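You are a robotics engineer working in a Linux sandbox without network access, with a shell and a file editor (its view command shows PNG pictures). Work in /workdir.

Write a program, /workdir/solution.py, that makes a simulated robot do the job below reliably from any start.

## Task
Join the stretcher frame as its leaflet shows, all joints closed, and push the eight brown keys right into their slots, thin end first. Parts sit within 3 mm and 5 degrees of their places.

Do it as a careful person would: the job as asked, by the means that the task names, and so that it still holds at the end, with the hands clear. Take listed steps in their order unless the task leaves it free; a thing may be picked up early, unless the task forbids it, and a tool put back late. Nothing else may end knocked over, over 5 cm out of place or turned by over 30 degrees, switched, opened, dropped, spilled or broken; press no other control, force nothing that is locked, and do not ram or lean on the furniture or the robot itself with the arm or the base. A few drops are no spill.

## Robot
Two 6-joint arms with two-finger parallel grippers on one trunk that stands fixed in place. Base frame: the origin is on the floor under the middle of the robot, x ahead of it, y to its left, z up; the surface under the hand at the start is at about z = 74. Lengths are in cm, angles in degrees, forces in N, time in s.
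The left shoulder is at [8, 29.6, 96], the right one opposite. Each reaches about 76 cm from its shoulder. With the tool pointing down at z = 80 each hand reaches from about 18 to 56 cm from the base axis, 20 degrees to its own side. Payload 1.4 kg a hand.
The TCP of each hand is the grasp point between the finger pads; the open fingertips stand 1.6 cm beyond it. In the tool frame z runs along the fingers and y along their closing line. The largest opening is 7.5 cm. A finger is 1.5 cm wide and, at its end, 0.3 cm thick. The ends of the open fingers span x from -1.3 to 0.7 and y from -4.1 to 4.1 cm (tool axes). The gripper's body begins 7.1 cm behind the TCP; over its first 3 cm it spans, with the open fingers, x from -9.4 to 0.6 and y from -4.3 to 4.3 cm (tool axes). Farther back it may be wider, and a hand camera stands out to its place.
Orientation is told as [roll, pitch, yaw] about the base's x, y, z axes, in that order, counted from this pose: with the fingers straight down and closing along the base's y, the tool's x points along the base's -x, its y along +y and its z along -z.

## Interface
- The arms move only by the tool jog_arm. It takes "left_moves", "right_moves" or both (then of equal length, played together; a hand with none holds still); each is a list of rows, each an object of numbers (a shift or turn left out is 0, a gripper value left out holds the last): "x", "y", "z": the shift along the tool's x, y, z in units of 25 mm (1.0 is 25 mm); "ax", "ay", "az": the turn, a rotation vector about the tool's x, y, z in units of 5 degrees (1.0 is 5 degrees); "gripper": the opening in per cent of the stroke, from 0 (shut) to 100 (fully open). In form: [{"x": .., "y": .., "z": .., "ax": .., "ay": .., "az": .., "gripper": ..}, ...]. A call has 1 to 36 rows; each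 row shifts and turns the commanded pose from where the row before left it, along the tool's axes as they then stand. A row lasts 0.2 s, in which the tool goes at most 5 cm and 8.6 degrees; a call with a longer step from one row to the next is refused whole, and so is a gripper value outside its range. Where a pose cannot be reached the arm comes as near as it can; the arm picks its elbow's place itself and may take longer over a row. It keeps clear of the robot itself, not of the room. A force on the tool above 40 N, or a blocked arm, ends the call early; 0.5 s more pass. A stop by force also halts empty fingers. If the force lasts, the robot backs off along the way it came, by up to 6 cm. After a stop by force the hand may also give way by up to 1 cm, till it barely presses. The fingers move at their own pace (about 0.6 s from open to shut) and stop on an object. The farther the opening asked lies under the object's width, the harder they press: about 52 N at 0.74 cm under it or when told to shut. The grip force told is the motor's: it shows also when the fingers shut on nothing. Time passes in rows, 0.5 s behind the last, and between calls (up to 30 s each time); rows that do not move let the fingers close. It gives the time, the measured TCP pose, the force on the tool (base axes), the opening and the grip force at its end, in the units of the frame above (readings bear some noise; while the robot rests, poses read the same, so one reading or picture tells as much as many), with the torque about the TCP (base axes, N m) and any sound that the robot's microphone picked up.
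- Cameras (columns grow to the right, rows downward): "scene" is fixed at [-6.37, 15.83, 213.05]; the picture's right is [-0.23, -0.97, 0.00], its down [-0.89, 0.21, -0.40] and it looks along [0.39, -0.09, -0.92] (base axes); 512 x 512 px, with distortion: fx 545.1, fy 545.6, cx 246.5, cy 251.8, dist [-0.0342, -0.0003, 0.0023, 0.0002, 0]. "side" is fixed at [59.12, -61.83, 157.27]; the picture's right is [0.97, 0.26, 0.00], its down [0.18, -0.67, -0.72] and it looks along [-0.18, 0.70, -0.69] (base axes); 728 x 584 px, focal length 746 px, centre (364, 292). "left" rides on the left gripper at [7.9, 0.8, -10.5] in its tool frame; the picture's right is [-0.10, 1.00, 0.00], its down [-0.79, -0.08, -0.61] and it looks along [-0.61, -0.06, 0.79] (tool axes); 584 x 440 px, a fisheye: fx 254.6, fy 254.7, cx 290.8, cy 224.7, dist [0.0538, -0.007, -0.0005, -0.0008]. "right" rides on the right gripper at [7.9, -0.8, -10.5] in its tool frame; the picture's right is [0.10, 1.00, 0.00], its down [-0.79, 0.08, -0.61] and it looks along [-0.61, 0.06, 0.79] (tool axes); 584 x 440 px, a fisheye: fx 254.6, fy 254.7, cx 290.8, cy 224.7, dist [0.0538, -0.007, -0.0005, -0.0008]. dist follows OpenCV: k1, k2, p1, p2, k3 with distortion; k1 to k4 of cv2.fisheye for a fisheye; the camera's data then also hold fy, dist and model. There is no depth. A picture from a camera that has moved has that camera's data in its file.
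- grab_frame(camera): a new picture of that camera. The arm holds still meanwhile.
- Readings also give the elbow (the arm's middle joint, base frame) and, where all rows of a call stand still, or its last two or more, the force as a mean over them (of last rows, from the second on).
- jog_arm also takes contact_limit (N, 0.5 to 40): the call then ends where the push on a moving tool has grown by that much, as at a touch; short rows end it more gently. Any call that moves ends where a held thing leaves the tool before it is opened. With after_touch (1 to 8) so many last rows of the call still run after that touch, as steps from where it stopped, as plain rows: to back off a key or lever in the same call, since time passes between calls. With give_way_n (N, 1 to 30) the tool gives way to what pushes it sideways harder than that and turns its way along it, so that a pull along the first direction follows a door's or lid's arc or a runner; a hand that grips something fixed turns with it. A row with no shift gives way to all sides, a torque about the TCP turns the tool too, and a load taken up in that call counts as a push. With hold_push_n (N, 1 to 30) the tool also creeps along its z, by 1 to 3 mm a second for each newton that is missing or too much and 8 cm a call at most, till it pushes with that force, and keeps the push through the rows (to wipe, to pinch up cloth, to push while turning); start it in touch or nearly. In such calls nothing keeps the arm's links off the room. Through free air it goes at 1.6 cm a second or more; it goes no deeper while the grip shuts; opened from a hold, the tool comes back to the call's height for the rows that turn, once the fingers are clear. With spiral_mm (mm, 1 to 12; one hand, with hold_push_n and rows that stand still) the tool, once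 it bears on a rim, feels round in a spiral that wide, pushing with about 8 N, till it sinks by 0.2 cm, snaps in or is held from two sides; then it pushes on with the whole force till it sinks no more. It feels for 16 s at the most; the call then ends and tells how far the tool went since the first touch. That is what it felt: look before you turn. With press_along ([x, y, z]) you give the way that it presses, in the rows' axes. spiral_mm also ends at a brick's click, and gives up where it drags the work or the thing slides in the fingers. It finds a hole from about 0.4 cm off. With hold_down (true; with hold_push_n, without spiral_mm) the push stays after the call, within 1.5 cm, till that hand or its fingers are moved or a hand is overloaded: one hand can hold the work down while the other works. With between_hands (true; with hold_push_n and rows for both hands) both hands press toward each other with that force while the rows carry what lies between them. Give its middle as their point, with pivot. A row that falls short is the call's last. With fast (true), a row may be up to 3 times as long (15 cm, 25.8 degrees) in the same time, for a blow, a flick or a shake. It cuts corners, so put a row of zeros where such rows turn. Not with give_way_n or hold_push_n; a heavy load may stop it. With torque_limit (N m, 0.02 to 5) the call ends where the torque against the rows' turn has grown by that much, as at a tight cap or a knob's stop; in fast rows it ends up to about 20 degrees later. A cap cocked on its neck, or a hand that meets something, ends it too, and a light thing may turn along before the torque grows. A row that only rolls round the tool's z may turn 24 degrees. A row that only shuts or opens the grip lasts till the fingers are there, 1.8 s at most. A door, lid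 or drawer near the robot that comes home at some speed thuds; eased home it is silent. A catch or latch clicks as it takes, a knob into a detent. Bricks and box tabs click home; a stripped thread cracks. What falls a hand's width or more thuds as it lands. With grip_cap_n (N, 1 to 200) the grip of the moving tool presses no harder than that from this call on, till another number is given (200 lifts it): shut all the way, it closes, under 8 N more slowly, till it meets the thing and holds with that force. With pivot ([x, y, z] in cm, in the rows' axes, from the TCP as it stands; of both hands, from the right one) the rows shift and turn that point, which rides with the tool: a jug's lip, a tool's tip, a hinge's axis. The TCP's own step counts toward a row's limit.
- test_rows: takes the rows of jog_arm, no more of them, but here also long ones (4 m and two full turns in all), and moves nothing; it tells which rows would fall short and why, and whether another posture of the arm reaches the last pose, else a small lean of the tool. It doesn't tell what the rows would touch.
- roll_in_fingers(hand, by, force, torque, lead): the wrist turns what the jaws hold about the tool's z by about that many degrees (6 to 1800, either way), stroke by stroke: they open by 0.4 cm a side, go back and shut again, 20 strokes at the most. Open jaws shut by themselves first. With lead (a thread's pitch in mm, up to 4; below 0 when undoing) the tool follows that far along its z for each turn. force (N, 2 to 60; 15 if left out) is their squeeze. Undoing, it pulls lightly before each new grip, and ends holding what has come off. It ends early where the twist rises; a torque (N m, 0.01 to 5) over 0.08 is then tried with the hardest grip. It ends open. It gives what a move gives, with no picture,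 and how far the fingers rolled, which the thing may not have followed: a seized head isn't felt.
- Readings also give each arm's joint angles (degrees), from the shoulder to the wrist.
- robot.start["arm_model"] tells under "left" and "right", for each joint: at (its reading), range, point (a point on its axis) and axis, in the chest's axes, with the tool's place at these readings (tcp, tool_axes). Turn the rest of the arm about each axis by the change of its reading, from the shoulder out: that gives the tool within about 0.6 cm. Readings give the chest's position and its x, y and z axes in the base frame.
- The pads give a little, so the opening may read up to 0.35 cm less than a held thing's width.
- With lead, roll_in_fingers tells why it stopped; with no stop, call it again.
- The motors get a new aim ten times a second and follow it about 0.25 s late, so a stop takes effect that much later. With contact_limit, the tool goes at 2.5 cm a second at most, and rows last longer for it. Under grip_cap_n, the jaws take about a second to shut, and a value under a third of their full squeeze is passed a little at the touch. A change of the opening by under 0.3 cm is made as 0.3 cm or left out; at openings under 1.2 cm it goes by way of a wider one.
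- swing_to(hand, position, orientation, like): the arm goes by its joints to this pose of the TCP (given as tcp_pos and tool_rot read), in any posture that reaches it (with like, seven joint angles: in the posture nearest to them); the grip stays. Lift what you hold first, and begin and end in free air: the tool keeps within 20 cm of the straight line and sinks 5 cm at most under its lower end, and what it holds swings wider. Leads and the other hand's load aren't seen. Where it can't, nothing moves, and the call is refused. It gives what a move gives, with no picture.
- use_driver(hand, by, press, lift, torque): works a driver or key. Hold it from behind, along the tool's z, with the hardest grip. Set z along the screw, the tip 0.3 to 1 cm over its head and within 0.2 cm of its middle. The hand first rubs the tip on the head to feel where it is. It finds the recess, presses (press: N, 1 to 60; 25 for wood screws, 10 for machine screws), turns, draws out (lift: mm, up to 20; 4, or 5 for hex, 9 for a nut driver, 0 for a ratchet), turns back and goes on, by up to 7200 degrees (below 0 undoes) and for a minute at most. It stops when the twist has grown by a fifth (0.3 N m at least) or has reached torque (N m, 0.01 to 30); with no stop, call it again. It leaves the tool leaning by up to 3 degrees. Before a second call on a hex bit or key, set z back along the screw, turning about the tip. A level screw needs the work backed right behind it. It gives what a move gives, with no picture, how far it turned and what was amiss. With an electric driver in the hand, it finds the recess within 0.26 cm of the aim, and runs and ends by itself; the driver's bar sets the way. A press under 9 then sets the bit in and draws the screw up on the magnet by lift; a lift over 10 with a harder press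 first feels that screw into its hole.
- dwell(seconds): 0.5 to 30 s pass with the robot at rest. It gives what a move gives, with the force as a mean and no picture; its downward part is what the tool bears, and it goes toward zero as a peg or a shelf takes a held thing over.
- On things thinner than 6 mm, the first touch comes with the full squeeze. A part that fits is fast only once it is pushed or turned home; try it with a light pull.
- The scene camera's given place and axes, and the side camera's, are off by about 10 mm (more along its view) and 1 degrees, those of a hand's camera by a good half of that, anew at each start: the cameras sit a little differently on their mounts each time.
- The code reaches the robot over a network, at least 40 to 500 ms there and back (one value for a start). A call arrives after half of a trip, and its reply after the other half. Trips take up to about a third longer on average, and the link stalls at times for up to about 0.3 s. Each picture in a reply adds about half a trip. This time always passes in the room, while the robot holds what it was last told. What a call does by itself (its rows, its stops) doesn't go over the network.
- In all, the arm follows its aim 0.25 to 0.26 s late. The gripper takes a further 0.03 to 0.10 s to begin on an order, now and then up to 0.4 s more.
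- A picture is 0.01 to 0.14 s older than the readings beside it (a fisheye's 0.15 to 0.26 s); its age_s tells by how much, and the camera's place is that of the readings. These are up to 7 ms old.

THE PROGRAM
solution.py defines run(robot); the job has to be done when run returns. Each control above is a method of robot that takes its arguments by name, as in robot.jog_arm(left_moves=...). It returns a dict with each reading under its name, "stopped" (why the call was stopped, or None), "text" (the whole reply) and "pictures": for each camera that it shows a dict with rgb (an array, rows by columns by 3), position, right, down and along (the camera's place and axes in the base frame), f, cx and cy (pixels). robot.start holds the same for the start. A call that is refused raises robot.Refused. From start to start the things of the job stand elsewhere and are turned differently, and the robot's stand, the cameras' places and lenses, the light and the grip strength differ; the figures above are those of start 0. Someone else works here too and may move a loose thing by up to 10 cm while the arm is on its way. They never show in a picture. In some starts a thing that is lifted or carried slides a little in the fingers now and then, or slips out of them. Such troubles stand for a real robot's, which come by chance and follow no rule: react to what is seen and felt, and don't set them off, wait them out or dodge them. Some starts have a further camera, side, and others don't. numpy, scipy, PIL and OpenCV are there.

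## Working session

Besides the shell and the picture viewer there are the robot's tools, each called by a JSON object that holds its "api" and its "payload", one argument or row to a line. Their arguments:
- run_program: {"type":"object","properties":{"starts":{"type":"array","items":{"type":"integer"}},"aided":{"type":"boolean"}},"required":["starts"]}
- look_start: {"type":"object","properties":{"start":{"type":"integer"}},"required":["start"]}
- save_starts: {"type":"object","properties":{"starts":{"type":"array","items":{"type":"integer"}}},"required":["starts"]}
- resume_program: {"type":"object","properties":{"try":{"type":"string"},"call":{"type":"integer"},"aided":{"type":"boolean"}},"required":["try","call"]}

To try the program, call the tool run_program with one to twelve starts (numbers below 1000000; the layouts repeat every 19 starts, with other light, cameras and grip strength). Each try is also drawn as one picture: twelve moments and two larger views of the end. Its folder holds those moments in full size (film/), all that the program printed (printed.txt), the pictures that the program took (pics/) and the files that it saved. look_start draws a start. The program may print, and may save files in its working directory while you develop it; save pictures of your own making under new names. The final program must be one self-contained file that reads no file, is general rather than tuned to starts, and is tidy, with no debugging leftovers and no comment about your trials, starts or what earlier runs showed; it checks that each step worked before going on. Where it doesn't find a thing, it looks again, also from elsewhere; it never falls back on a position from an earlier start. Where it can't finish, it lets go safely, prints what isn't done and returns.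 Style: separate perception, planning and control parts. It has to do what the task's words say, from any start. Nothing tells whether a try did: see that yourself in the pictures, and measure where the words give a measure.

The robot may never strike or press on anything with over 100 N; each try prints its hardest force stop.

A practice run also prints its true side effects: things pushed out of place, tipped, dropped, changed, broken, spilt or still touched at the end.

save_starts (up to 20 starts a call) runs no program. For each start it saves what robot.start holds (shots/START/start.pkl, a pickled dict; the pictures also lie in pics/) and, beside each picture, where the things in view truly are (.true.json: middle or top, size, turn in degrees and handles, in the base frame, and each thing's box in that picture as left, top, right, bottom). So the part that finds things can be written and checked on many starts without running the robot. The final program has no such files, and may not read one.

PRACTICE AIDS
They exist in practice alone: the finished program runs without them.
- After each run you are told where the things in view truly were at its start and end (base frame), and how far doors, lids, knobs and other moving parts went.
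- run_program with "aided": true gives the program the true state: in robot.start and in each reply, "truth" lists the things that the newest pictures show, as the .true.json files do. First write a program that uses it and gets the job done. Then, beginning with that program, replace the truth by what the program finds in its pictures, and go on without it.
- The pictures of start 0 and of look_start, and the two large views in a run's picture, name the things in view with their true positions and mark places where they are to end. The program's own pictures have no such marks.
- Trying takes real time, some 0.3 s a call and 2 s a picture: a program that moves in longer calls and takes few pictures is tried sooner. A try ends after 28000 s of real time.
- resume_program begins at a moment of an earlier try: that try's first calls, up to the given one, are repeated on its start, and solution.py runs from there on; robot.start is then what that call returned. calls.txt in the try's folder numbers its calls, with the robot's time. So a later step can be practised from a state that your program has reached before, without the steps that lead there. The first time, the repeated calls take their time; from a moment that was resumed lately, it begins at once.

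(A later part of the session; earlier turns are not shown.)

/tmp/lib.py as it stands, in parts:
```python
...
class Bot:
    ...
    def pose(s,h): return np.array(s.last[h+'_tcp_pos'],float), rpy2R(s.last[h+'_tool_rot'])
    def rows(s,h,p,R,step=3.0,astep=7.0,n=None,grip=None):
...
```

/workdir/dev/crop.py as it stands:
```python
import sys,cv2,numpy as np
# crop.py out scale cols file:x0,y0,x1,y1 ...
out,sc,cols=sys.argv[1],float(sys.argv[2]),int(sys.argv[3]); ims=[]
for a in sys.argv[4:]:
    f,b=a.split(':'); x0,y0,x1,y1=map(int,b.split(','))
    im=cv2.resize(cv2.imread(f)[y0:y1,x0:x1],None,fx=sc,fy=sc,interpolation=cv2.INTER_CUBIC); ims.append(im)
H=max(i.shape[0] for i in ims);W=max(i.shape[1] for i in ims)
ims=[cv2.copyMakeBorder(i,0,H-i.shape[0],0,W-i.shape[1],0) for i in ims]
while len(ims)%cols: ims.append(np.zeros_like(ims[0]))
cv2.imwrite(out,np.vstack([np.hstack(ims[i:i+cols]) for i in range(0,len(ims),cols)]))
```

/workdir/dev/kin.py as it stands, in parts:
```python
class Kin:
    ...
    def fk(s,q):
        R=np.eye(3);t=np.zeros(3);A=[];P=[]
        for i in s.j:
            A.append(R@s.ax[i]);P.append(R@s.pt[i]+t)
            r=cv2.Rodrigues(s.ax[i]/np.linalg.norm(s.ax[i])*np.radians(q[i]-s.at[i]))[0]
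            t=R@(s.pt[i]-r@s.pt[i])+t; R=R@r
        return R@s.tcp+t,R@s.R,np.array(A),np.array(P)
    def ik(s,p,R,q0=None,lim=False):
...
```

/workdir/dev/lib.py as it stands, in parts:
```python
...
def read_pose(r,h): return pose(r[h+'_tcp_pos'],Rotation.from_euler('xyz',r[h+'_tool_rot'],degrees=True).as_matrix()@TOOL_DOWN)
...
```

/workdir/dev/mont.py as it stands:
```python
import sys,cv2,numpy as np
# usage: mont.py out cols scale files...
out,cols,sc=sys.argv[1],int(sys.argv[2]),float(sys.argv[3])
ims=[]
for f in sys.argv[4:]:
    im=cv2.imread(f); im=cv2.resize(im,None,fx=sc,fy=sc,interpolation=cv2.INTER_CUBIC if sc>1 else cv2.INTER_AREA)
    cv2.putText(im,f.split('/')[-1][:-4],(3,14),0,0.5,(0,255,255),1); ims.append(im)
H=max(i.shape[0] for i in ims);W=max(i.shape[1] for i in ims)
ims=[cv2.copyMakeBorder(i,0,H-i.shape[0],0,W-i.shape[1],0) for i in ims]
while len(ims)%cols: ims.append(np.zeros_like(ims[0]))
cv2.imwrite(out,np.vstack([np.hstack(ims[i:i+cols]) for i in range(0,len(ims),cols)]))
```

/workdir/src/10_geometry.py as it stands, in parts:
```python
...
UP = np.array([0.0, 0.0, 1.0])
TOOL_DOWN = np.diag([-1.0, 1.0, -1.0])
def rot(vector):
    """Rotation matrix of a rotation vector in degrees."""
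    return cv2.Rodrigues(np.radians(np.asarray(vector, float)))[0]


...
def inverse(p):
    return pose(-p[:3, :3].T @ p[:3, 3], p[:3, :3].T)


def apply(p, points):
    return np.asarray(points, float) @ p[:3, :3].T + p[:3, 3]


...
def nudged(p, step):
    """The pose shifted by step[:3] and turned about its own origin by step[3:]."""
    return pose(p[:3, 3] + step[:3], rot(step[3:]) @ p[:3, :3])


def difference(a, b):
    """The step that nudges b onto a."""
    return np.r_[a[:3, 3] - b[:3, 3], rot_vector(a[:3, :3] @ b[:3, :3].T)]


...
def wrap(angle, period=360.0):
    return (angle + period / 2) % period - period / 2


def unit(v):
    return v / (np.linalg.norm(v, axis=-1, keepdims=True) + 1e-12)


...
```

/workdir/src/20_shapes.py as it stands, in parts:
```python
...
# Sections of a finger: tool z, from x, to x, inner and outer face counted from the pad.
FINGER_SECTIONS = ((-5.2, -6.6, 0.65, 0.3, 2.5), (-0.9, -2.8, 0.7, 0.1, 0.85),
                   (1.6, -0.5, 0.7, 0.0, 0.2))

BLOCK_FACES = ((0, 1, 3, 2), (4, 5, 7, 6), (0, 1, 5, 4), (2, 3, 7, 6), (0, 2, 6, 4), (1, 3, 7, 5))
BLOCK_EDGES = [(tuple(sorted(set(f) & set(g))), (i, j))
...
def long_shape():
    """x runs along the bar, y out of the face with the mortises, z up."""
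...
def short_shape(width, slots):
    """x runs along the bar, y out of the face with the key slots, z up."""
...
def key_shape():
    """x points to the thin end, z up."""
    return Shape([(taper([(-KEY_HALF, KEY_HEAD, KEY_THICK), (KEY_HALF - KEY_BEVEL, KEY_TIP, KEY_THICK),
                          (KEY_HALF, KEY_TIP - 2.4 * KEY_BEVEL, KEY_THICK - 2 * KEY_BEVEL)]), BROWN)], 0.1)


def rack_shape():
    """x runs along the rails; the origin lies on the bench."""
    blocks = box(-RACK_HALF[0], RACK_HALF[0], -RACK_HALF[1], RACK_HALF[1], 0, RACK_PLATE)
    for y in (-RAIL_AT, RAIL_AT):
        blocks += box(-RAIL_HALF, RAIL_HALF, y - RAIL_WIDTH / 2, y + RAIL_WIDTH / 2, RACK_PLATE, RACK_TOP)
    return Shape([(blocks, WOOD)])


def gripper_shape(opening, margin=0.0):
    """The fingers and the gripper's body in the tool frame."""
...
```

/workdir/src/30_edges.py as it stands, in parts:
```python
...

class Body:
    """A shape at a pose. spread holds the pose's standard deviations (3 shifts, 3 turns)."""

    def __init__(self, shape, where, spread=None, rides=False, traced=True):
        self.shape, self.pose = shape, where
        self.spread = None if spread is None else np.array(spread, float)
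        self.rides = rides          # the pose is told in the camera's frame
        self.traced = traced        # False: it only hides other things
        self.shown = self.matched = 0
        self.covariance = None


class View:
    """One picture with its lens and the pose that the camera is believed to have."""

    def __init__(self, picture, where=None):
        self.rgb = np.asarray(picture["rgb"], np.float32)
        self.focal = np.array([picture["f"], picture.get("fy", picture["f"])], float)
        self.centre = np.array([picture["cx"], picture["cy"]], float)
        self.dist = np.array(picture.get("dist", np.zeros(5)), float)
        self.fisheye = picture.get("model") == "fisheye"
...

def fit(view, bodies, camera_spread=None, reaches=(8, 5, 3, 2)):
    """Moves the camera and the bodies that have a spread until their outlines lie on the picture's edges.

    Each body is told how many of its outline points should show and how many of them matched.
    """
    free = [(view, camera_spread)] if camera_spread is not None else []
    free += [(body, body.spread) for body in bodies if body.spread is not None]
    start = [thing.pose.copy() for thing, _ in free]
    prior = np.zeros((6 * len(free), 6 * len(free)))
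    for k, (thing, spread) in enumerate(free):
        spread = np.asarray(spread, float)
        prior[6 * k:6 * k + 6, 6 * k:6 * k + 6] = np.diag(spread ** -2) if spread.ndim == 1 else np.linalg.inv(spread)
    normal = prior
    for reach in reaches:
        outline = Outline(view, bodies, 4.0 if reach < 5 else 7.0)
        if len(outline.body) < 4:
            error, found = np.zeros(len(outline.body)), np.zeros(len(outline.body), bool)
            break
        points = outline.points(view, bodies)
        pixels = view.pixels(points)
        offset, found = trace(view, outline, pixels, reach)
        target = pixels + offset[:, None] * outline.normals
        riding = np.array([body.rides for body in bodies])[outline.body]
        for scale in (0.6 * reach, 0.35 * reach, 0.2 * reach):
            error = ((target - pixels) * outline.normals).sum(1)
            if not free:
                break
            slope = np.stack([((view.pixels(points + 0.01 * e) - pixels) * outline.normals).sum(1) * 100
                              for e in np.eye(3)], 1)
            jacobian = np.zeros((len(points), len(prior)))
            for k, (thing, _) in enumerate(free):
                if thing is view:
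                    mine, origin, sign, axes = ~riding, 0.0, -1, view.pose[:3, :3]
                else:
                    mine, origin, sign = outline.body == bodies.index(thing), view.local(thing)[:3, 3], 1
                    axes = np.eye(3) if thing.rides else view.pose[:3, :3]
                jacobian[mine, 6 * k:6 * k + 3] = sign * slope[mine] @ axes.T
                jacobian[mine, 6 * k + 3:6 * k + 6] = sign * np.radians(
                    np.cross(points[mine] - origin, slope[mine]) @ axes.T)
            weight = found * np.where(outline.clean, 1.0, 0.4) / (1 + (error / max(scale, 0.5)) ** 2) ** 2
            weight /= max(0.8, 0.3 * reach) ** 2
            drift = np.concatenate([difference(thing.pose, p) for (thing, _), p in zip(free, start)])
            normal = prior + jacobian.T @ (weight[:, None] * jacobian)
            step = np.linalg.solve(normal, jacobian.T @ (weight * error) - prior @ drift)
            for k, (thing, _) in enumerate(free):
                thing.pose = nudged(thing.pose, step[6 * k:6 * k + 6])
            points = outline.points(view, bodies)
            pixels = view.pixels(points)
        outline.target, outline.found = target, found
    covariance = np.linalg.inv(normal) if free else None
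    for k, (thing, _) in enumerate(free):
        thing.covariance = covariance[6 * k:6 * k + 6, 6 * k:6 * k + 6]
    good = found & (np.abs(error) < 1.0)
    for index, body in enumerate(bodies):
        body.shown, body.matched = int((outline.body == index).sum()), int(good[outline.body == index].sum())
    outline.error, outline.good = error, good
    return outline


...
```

View /workdir/pics/a.png

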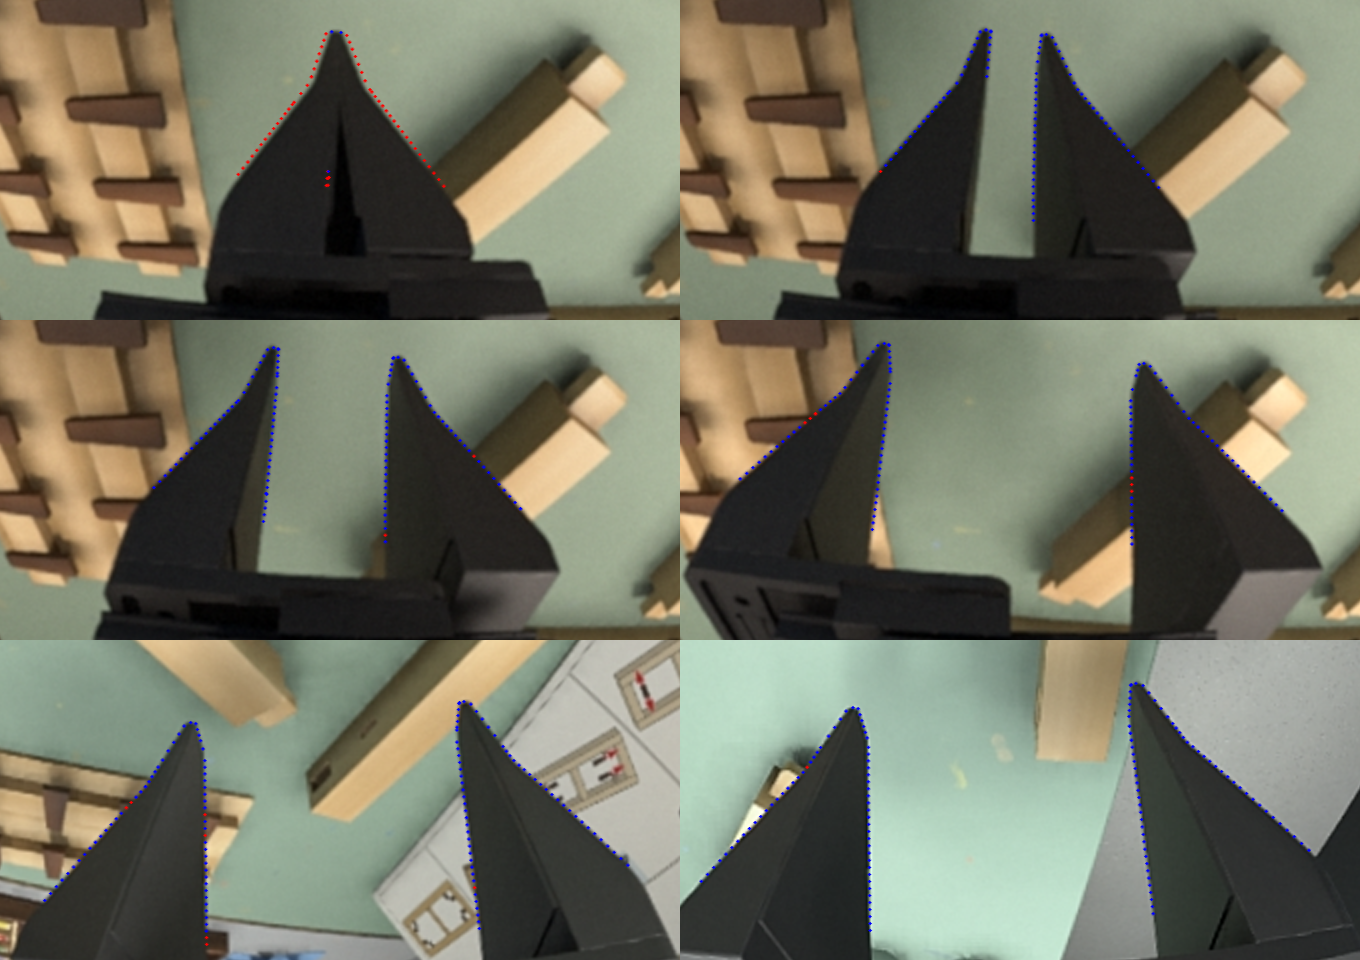

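```bash
cd /workdir; python3 - <<'E'
s=open('src/20_shapes.py').read()
a=s.index('FINGER_SECTIONS = ('); b=s.index('BLOCK_FACES = ')
s=s[:a]+'''FINGER_SECTIONS = ((-5.2, -6.55, 0.82, 0.37, 2.32), (-1.12, -2.8, 0.75, 0.05, 0.72),
                   (1.6, -0.52, 0.7, 0.0, 0.28))

'''+s[b:]
open('src/20_shapes.py','w').write(s)
E
cd dev; cat > t6.py <<'E'
from lib import *
exec(open('kin.py').read())
SH=dict(long=long_shape(),short=short_shape(3.2,1),brace=short_shape(2.6,0),key=key_shape(),rack=rack_shape())
for r in('005_start14','005_start0'):
    out,th=pickle.load(open(f'/tmp/{r}.pkl','rb'))
    log=pickle.load(open(f'/workdir/runs/{r}/log.pkl','rb'))
    poses=[p for k,p in th];mount={}
    for h in('left','right'):
        e=[e for e,p,q in out if e['hand']==h][0];v=View(e['pic'])
        b=Body(gripper_shape(7.5),inverse(v.told)@read_pose(e['read'],h),[.6,.6,.6,.4,.4,.4],rides=True);fit(v,[b],None,reaches=(25,15,8,4,2));mount[h]=b.pose
    for it in range(3):
        acc=[[np.diag([400,400,10.]),np.zeros(3)] for _ in th];data=[]
        for e,p,q in out:
            v=View(e['pic'],p);h=e['hand']
            B=[Body(SH[k],p,[.05,.05,1e-3,1e-2,1e-2,.3] if it<2 else None) for (k,_),p in zip(th,poses)]
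            o=fit(v,B+[Body(gripper_shape(7.5,.2),mount[h],rides=True,traced=False)],[1,1,1,3,3,3],reaches=(4,3,2))
            if it<2:
              for a,b,(k,p0) in zip(acc,B,th):
                if b.matched>40: a[0]+=np.diag([400,400,20.]);a[1]+=np.diag([400,400,20.])@difference(b.pose,p0)[[0,1,5]]
            data.append((h,e['read'],v.pose@mount[h],o.good.mean(),np.sqrt(np.diag(v.covariance)),e['cmd']))
        if it<2:
            ds=[np.linalg.solve(*a) for a in acc];poses=[nudged(p0,np.array([d[0],d[1],0,0,0,d[2]])) for d,(k,p0) in zip(ds,th)]
    print(r,np.mean([d[3] for d in data]),np.median([d[4] for d in data],0)*10)
    pickle.dump((data,log[0]['arm_model']),open(f'/tmp/{r}_k.pkl','wb'))
E
python3 t6.py; cat > t7.py <<'E'
from lib import *
exec(open('kin.py').read())
for r in('005_start14','005_start0'):
  data,am=pickle.load(open(f'/tmp/{r}_k.pkl','rb'))
  for h in('left','right'):
    K=Kin(am[h],np.array([0,0,96.]));rows=[];qp=None
    for hh,rd,T,q,sd,cmd in data:
        if hh!=h: continue
        qa=np.array(rd[h+'_joint angles']);Tr=read_pose(rd,h);t,R,A,P=K.fk(qa);t=Tr[:3,3]
        J=np.vstack([np.radians(np.cross(A,t-P).T),A.T])
        coms=[(P[1]+P[2])/2,(P[2]+P[3])/2,P[4],t-R[:,2]*10-R[:,0]*4];ms=[1.3,1.0,.6,1.0];first=[1,2,3,5]
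        tau=np.array([sum(m*A[j]@np.cross(c-P[j],[0,0,-.0981]) for m,c,f in zip(ms,coms,first) if f>=j) for j in range(6)])
        qc=K.ik(cmd[0]+(K.fk(qa)[0]-t),cmd[1],qa)
        sg=np.sign(qa-qp)[K.j] if qp is not None else np.zeros(6);qp=qa
        Fe={'off':J,'grav':J[:,1:5]*tau[1:5],'back':J*sg,'gsign':J[:,3:5]*np.tanh(tau[3:5]/.1),
         'base':np.vstack([np.hstack([np.eye(3),np.radians(np.cross(np.eye(3),t-P[0]).T)]),np.hstack([np.zeros((3,3)),np.eye(3)])]),
         'tool':np.block([[R,np.zeros((3,3))],[np.zeros((3,3)),R]]),
         'link':np.vstack([np.stack([unit(P[2]-P[1]),unit(P[3]-P[2])],1),np.zeros((3,2))]),
         'gain':J*(qa[K.j]-K.at[K.j])/60,'sin':J*np.sin(np.radians(qa[K.j])),'cos':J*np.cos(np.radians(qa[K.j]))}
        rows.append((Fe,difference(T,Tr)))
    W=np.array([20,20,20,8,8,8.])
    for ks in(['off'],['off','grav'],['off','grav','tool'],['off','grav','tool','base'],['off','grav','tool','base','back'],['off','grav','tool','base','back','link'],['off','grav','tool','base','back','link','gain'],['off','grav','tool','base','back','link','sin','cos']):
        X=np.array([np.hstack([f[k] for k in ks]) for f,_ in rows]);Y=np.array([y for _,y in rows])
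        Xw=(X*W[:,None]);n=X.shape[2];A_=np.einsum('nij,nik->jk',Xw,Xw)+np.eye(n)*2;b_=np.einsum('nij,ni->j',Xw,Y*W)
        p=np.linalg.solve(A_,b_)
        loo=np.array([Y[i]-X[i]@np.linalg.solve(A_-Xw[i].T@Xw[i],b_-Xw[i].T@(Y[i]*W)) for i in range(len(Y))])
        print(r[4:],h[0],ks[-1],'loo',np.sqrt((loo**2).mean(0)),p if ks[-1] in('link',) else '')
E
python3 t7.py
```

```text
005_start14 0.9491361055140995 [0.22 0.24 0.22 0.49 0.62 0.34]
005_start0 0.944262693225606 [0.22 0.26 0.24 0.51 0.65 0.33]
start14 l off loo [0.19 0.23 0.18 0.28 0.21 0.15] 
start14 l grav loo [0.15 0.24 0.15 0.3  0.29 0.16] 
start14 l tool loo [0.16 0.24 0.15 0.3  0.32 0.16] 
start14 l base loo [0.06 0.07 0.03 0.08 0.11 0.13] 
start14 l back loo [0.05 0.07 0.03 0.09 0.09 0.12] 
start14 l link loo [0.05 0.07 0.03 0.08 0.09 0.12] [-0.06  0.49  0.12  1.8   0.12 -0.43  0.04 -0.04  0.46  0.33 -0.09  0.05 -0.23 -0.07 -0.19  0.4   0.73 -0.13 -0.16  0.16 -0.91  0.06 -0.04 -0.05  0.01 -0.02  0.03 -0.02
 -0.02  0.11]
start14 l gain loo [0.05 0.08 0.03 0.08 0.09 0.12] 
start14 l cos loo [0.05 0.08 0.03 0.09 0.09 0.12] 
start14 r off loo [0.18 0.34 0.15 0.43 0.29 0.23] 
start14 r grav loo [0.11 0.33 0.15 0.43 0.18 0.22] 
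start14 r tool loo [0.12 0.33 0.16 0.4  0.18 0.21] 
start14 r base loo [0.05 0.08 0.06 0.09 0.12 0.14] 
start14 r back loo [0.04 0.05 0.05 0.1  0.1  0.1 ] 
start14 r link loo [0.04 0.06 0.05 0.1  0.1  0.1 ] [-0.09  0.85  0.39  1.93 -0.77 -1.03  0.02  0.02  0.46  0.27 -0.11 -0.09 -0.15  0.25 -0.48 -1.03  1.18 -0.08  0.11  0.09 -1.05 -0.09 -0.08 -0.03  0.01 -0.04  0.02 -0.03
 -0.04  0.03]
start14 r gain loo [0.04 0.06 0.05 0.1  0.1  0.1 ] 
start14 r cos loo [0.04 0.06 0.05 0.1  0.11 0.1 ] 
start0 l off loo [0.18 0.2  0.25 0.17 0.34 0.18] 
start0 l grav loo [0.12 0.19 0.11 0.22 0.34 0.18] 
start0 l tool loo [0.11 0.15 0.11 0.18 0.27 0.18] 
start0 l base loo [0.04 0.08 0.06 0.1  0.15 0.18] 
start0 l back loo [0.05 0.08 0.05 0.11 0.11 0.13] 
start0 l link loo [0.05 0.08 0.04 0.1  0.12 0.13] [-0.23  0.05 -0.1  -1.5  -1.29 -1.36  0.04  0.04  0.17 -0.18 -0.1   0.12 -0.18  0.16 -0.16  1.34 -0.61 -0.04  0.04  0.16 -0.51  0.23 -0.07 -0.12 -0.06 -0.04 -0.01 -0.1
  0.05  0.05]
start0 l gain loo [0.05 0.08 0.04 0.1  0.13 0.13] 
start0 l cos loo [0.05 0.08 0.05 0.1  0.13 0.14] 
start0 r off loo [0.16 0.22 0.11 0.3  0.26 0.22] 
start0 r grav loo [0.11 0.2  0.1  0.31 0.15 0.23] 
start0 r tool loo [0.1  0.2  0.1  0.29 0.15 0.23] 
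start0 r base loo [0.06 0.09 0.05 0.1  0.13 0.2 ] 
start0 r back loo [0.06 0.05 0.04 0.09 0.11 0.14] 
start0 r link loo [0.06 0.05 0.04 0.09 0.11 0.14] [-0.04  0.85 -0.33  0.8   0.06  1.57  0.02  0.1   0.3   0.31 -0.12  0.1  -0.12  0.04 -0.33  1.57  0.56 -0.26  0.06  0.12 -0.96 -0.04 -0.09 -0.05 -0.03 -0.06  0.03 -0.13
 -0.03  0.01]
start0 r gain loo [0.06 0.05 0.04 0.09 0.12 0.14] 
start0 r cos loo [0.06 0.05 0.04 0.09 0.11 0.13] 
```

```bash
cd /workdir
python3 - <<'E'
s=open('src/30_edges.py').read()
a=s.index('class Body:'); b=s.index('class View:')
s=s[:a]+'''class Body:
    """A shape at a pose."""

    def __init__(self, shape, where, rides=False, traced=True):
        self.shape, self.pose = shape, where
        self.rides = rides          # the pose is told in the camera's frame
        self.traced = traced        # False: it only hides other things
        self.shown = self.matched = 0

    @property
    def share(self):
        """How much of its outline was found in the last picture."""
        return self.matched / max(self.shown, 1)


'''+s[b:]
s=s.replace("        self.covariance = None\n        lit","        lit")
a=s.index('def fit('); b=s.index('    normal = prior\n')
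s=s[:a]+'''def fit(view, bodies, free=(), covariance=None, reaches=(8, 5, 3, 2), start=None):
    """Moves the free things (the view or bodies) until the outlines lie on the picture's edges.

    covariance tells how far they may stray from start, their poses as first believed. Each body is
    told how many of its outline points should show and how many matched. Gives the new covariance
    and the outline.
    """
    start = start or [thing.pose.copy() for thing in free]
    prior = np.linalg.inv(covariance) if free else np.zeros((0, 0))
'''+s[b:]
s=s.replace("for k, (thing, _) in enumerate(free):","for k, thing in enumerate(free):").replace("for (thing, _), p in zip(free, start)","for thing, p in zip(free, start)")
s=s.replace('''    covariance = np.linalg.inv(normal) if free else None
    for k, thing in enumerate(free):
        thing.covariance = covariance[6 * k:6 * k + 6, 6 * k:6 * k + 6]
''','').replace("    outline.error, outline.good = error, good\n    return outline","    outline.error, outline.good = error, good\n    return np.linalg.inv(normal), outline")
open('src/30_edges.py','w').write(s)
s=open('src/10_geometry.py').read()
s+='''def spread_of(*deviations):
    return np.diag(np.square(deviations, dtype=float))


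def lever(offset):
    """How a step of one frame moves a frame that is fixed to it at this offset."""
    out = np.eye(6)
    out[:3, 3:] = np.radians(np.cross(np.eye(3), offset).T)
    return out


def both(matrix):
    """A rotation acting on the shift and on the turn of a step."""
    return np.kron(np.eye(2), matrix)


def angle_about(axis, a, b):
    """The signed angle from a to b about an axis."""
    return np.degrees(np.arctan2(axis @ np.cross(a, b), a @ b - (a @ axis) * (b @ axis)))


'''
open('src/10_geometry.py','w').write(s)
E
cat > src/15_kinematics.py <<'E'
class Kinematics:
    """One arm's six joints, from the model that the robot gives."""

    def __init__(self, model, chest):
        used = [i for i, axis in enumerate(model["axis"]) if np.any(axis)]
        self.used = used
        self.at, self.range = np.array(model["at"])[used], np.array(model["range"])[used]
        self.axes = unit(np.array(model["axis"])[used]) @ chest[:3, :3].T
        self.points = apply(chest, np.array(model["point"])[used])
        tool_axes = Rotation.from_matrix(np.array(model["tool_axes"]).T).as_matrix()
        self.tool = chest @ pose(model["tcp"], tool_axes)
        self.base = self.points[0]
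        roll = self.axes[5]
        wrist = self.points[5] + roll * ((self.points[4] - self.points[5]) @ roll)
        self.wrist_in_tool = apply(inverse(self.tool), wrist)
        self.roll_in_tool = self.tool[:3, :3].T @ roll
        self.radial = unit(np.cross(self.axes[1], UP))
        self.chain = [self.in_plane(p) for p in (*self.points[1:4], wrist)]

    def in_plane(self, point):
        return complex((point - self.base) @ self.radial, point[2])

    def forward(self, joints):
        """The tool's pose, and each joint's axis and a point on it."""
        whole, axes, points = np.eye(4), [], []
        for axis, point, turn in zip(self.axes, self.points, joints - self.at):
            axes.append(whole[:3, :3] @ axis)
            points.append(apply(whole, point))
            matrix = rot(axis * turn)
            whole = whole @ pose(point - matrix @ point, matrix)
        return whole @ self.tool, np.array(axes), np.array(points)

    def solve(self, tool):
        """The joint angles for a pose, or None if it is too far away."""
        offset = apply(tool, self.wrist_in_tool) - self.base
        swing = angle_about(self.axes[0], self.radial, offset)
        back = rot(-swing * self.axes[0])
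        matrix = back @ tool[:3, :3]
        roll = matrix @ self.roll_in_tool
        pitch = angle_about(self.axes[1], self.axes[5], roll)
        shoulder, elbow, hinge, wrist = self.chain
        reach = self.in_plane(back @ offset + self.base) + (hinge - wrist) * np.exp(-1j * np.radians(pitch)) - shoulder
        upper, fore = abs(elbow - shoulder), abs(hinge - elbow)
        cosine = (abs(reach) ** 2 + upper ** 2 - fore ** 2) / (2 * upper * abs(reach))
        if abs(cosine) >= 1:
            return None
        upper_arm = upper * np.exp(1j * (np.angle(reach) + np.arccos(cosine)))
        first = -np.degrees(np.angle(upper_arm / (elbow - shoulder)))
        second = -np.degrees(np.angle((reach - upper_arm) / (hinge - elbow)))
        matrix = rot(-pitch * self.axes[1]) @ matrix
        lean = angle_about(self.axes[4], self.axes[5], matrix @ self.roll_in_tool)
        twist = angle_about(self.axes[5], self.tool[:3, 0], (rot(-lean * self.axes[4]) @ matrix)[:, 0])
        return wrap(self.at + (swing, first, wrap(second - first), wrap(pitch - second), lean, twist))

    def margin(self, joints):
        """Degrees left to the nearest joint limit; the elbow counts as at its limit well before it is straight."""
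        if joints is None:
            return -90.0
        room = np.minimum(joints - self.range[:, 0], self.range[:, 1] - joints)
        return float(min(room.min(), (joints[2] - 22.0) / 2))


E
cat > dev/t8.py <<'E'
from lib import *
log=pickle.load(open('/workdir/runs/005_start14/log.pkl','rb'))
for h in('left','right'):
    K=Kinematics(log[0]['arm_model'][h],pose(log[0]['chest position']))
    E=[]
    for e in log[1:]:
        if e.get('hand')==h:
            T=read_pose(e['read'],h);q=K.solve(T);E.append(np.r_[q-np.array(e['read'][h+'_joint angles'])[K.used],difference(K.forward(q)[0],T)])
    print(np.abs(E).max(0))
t=time.time()
for i in range(1000):K.solve(T)
print(time.time()-t)
for r in np.arange(44,52,1.): print(r,K.solve(pose((6+r,-30,76),TOOL_DOWN)))
E
cd dev; python3 t8.py
```

```text
[0.16 0.22 0.36 0.16 0.09 0.14 0.   0.   0.   0.   0.   0.  ]
[0.11 0.09 0.16 0.15 0.11 0.1  0.   0.   0.   0.   0.   0.  ]
0.10760259628295898
44.0 [ 0.02 60.07 64.92 55.02 90.    0.02]
45.0 [ 0.02 62.79 59.52 57.68 90.    0.02]
46.0 [ 0.02 65.85 53.45 60.7  90.    0.02]
47.0 [ 0.02 69.43 46.31 64.26 90.    0.02]
48.0 [ 0.02 73.99 37.16 68.86 90.    0.02]
49.0 [ 0.02 82.47 19.96 77.57 90.    0.02]
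50.0 None
51.0 None
```

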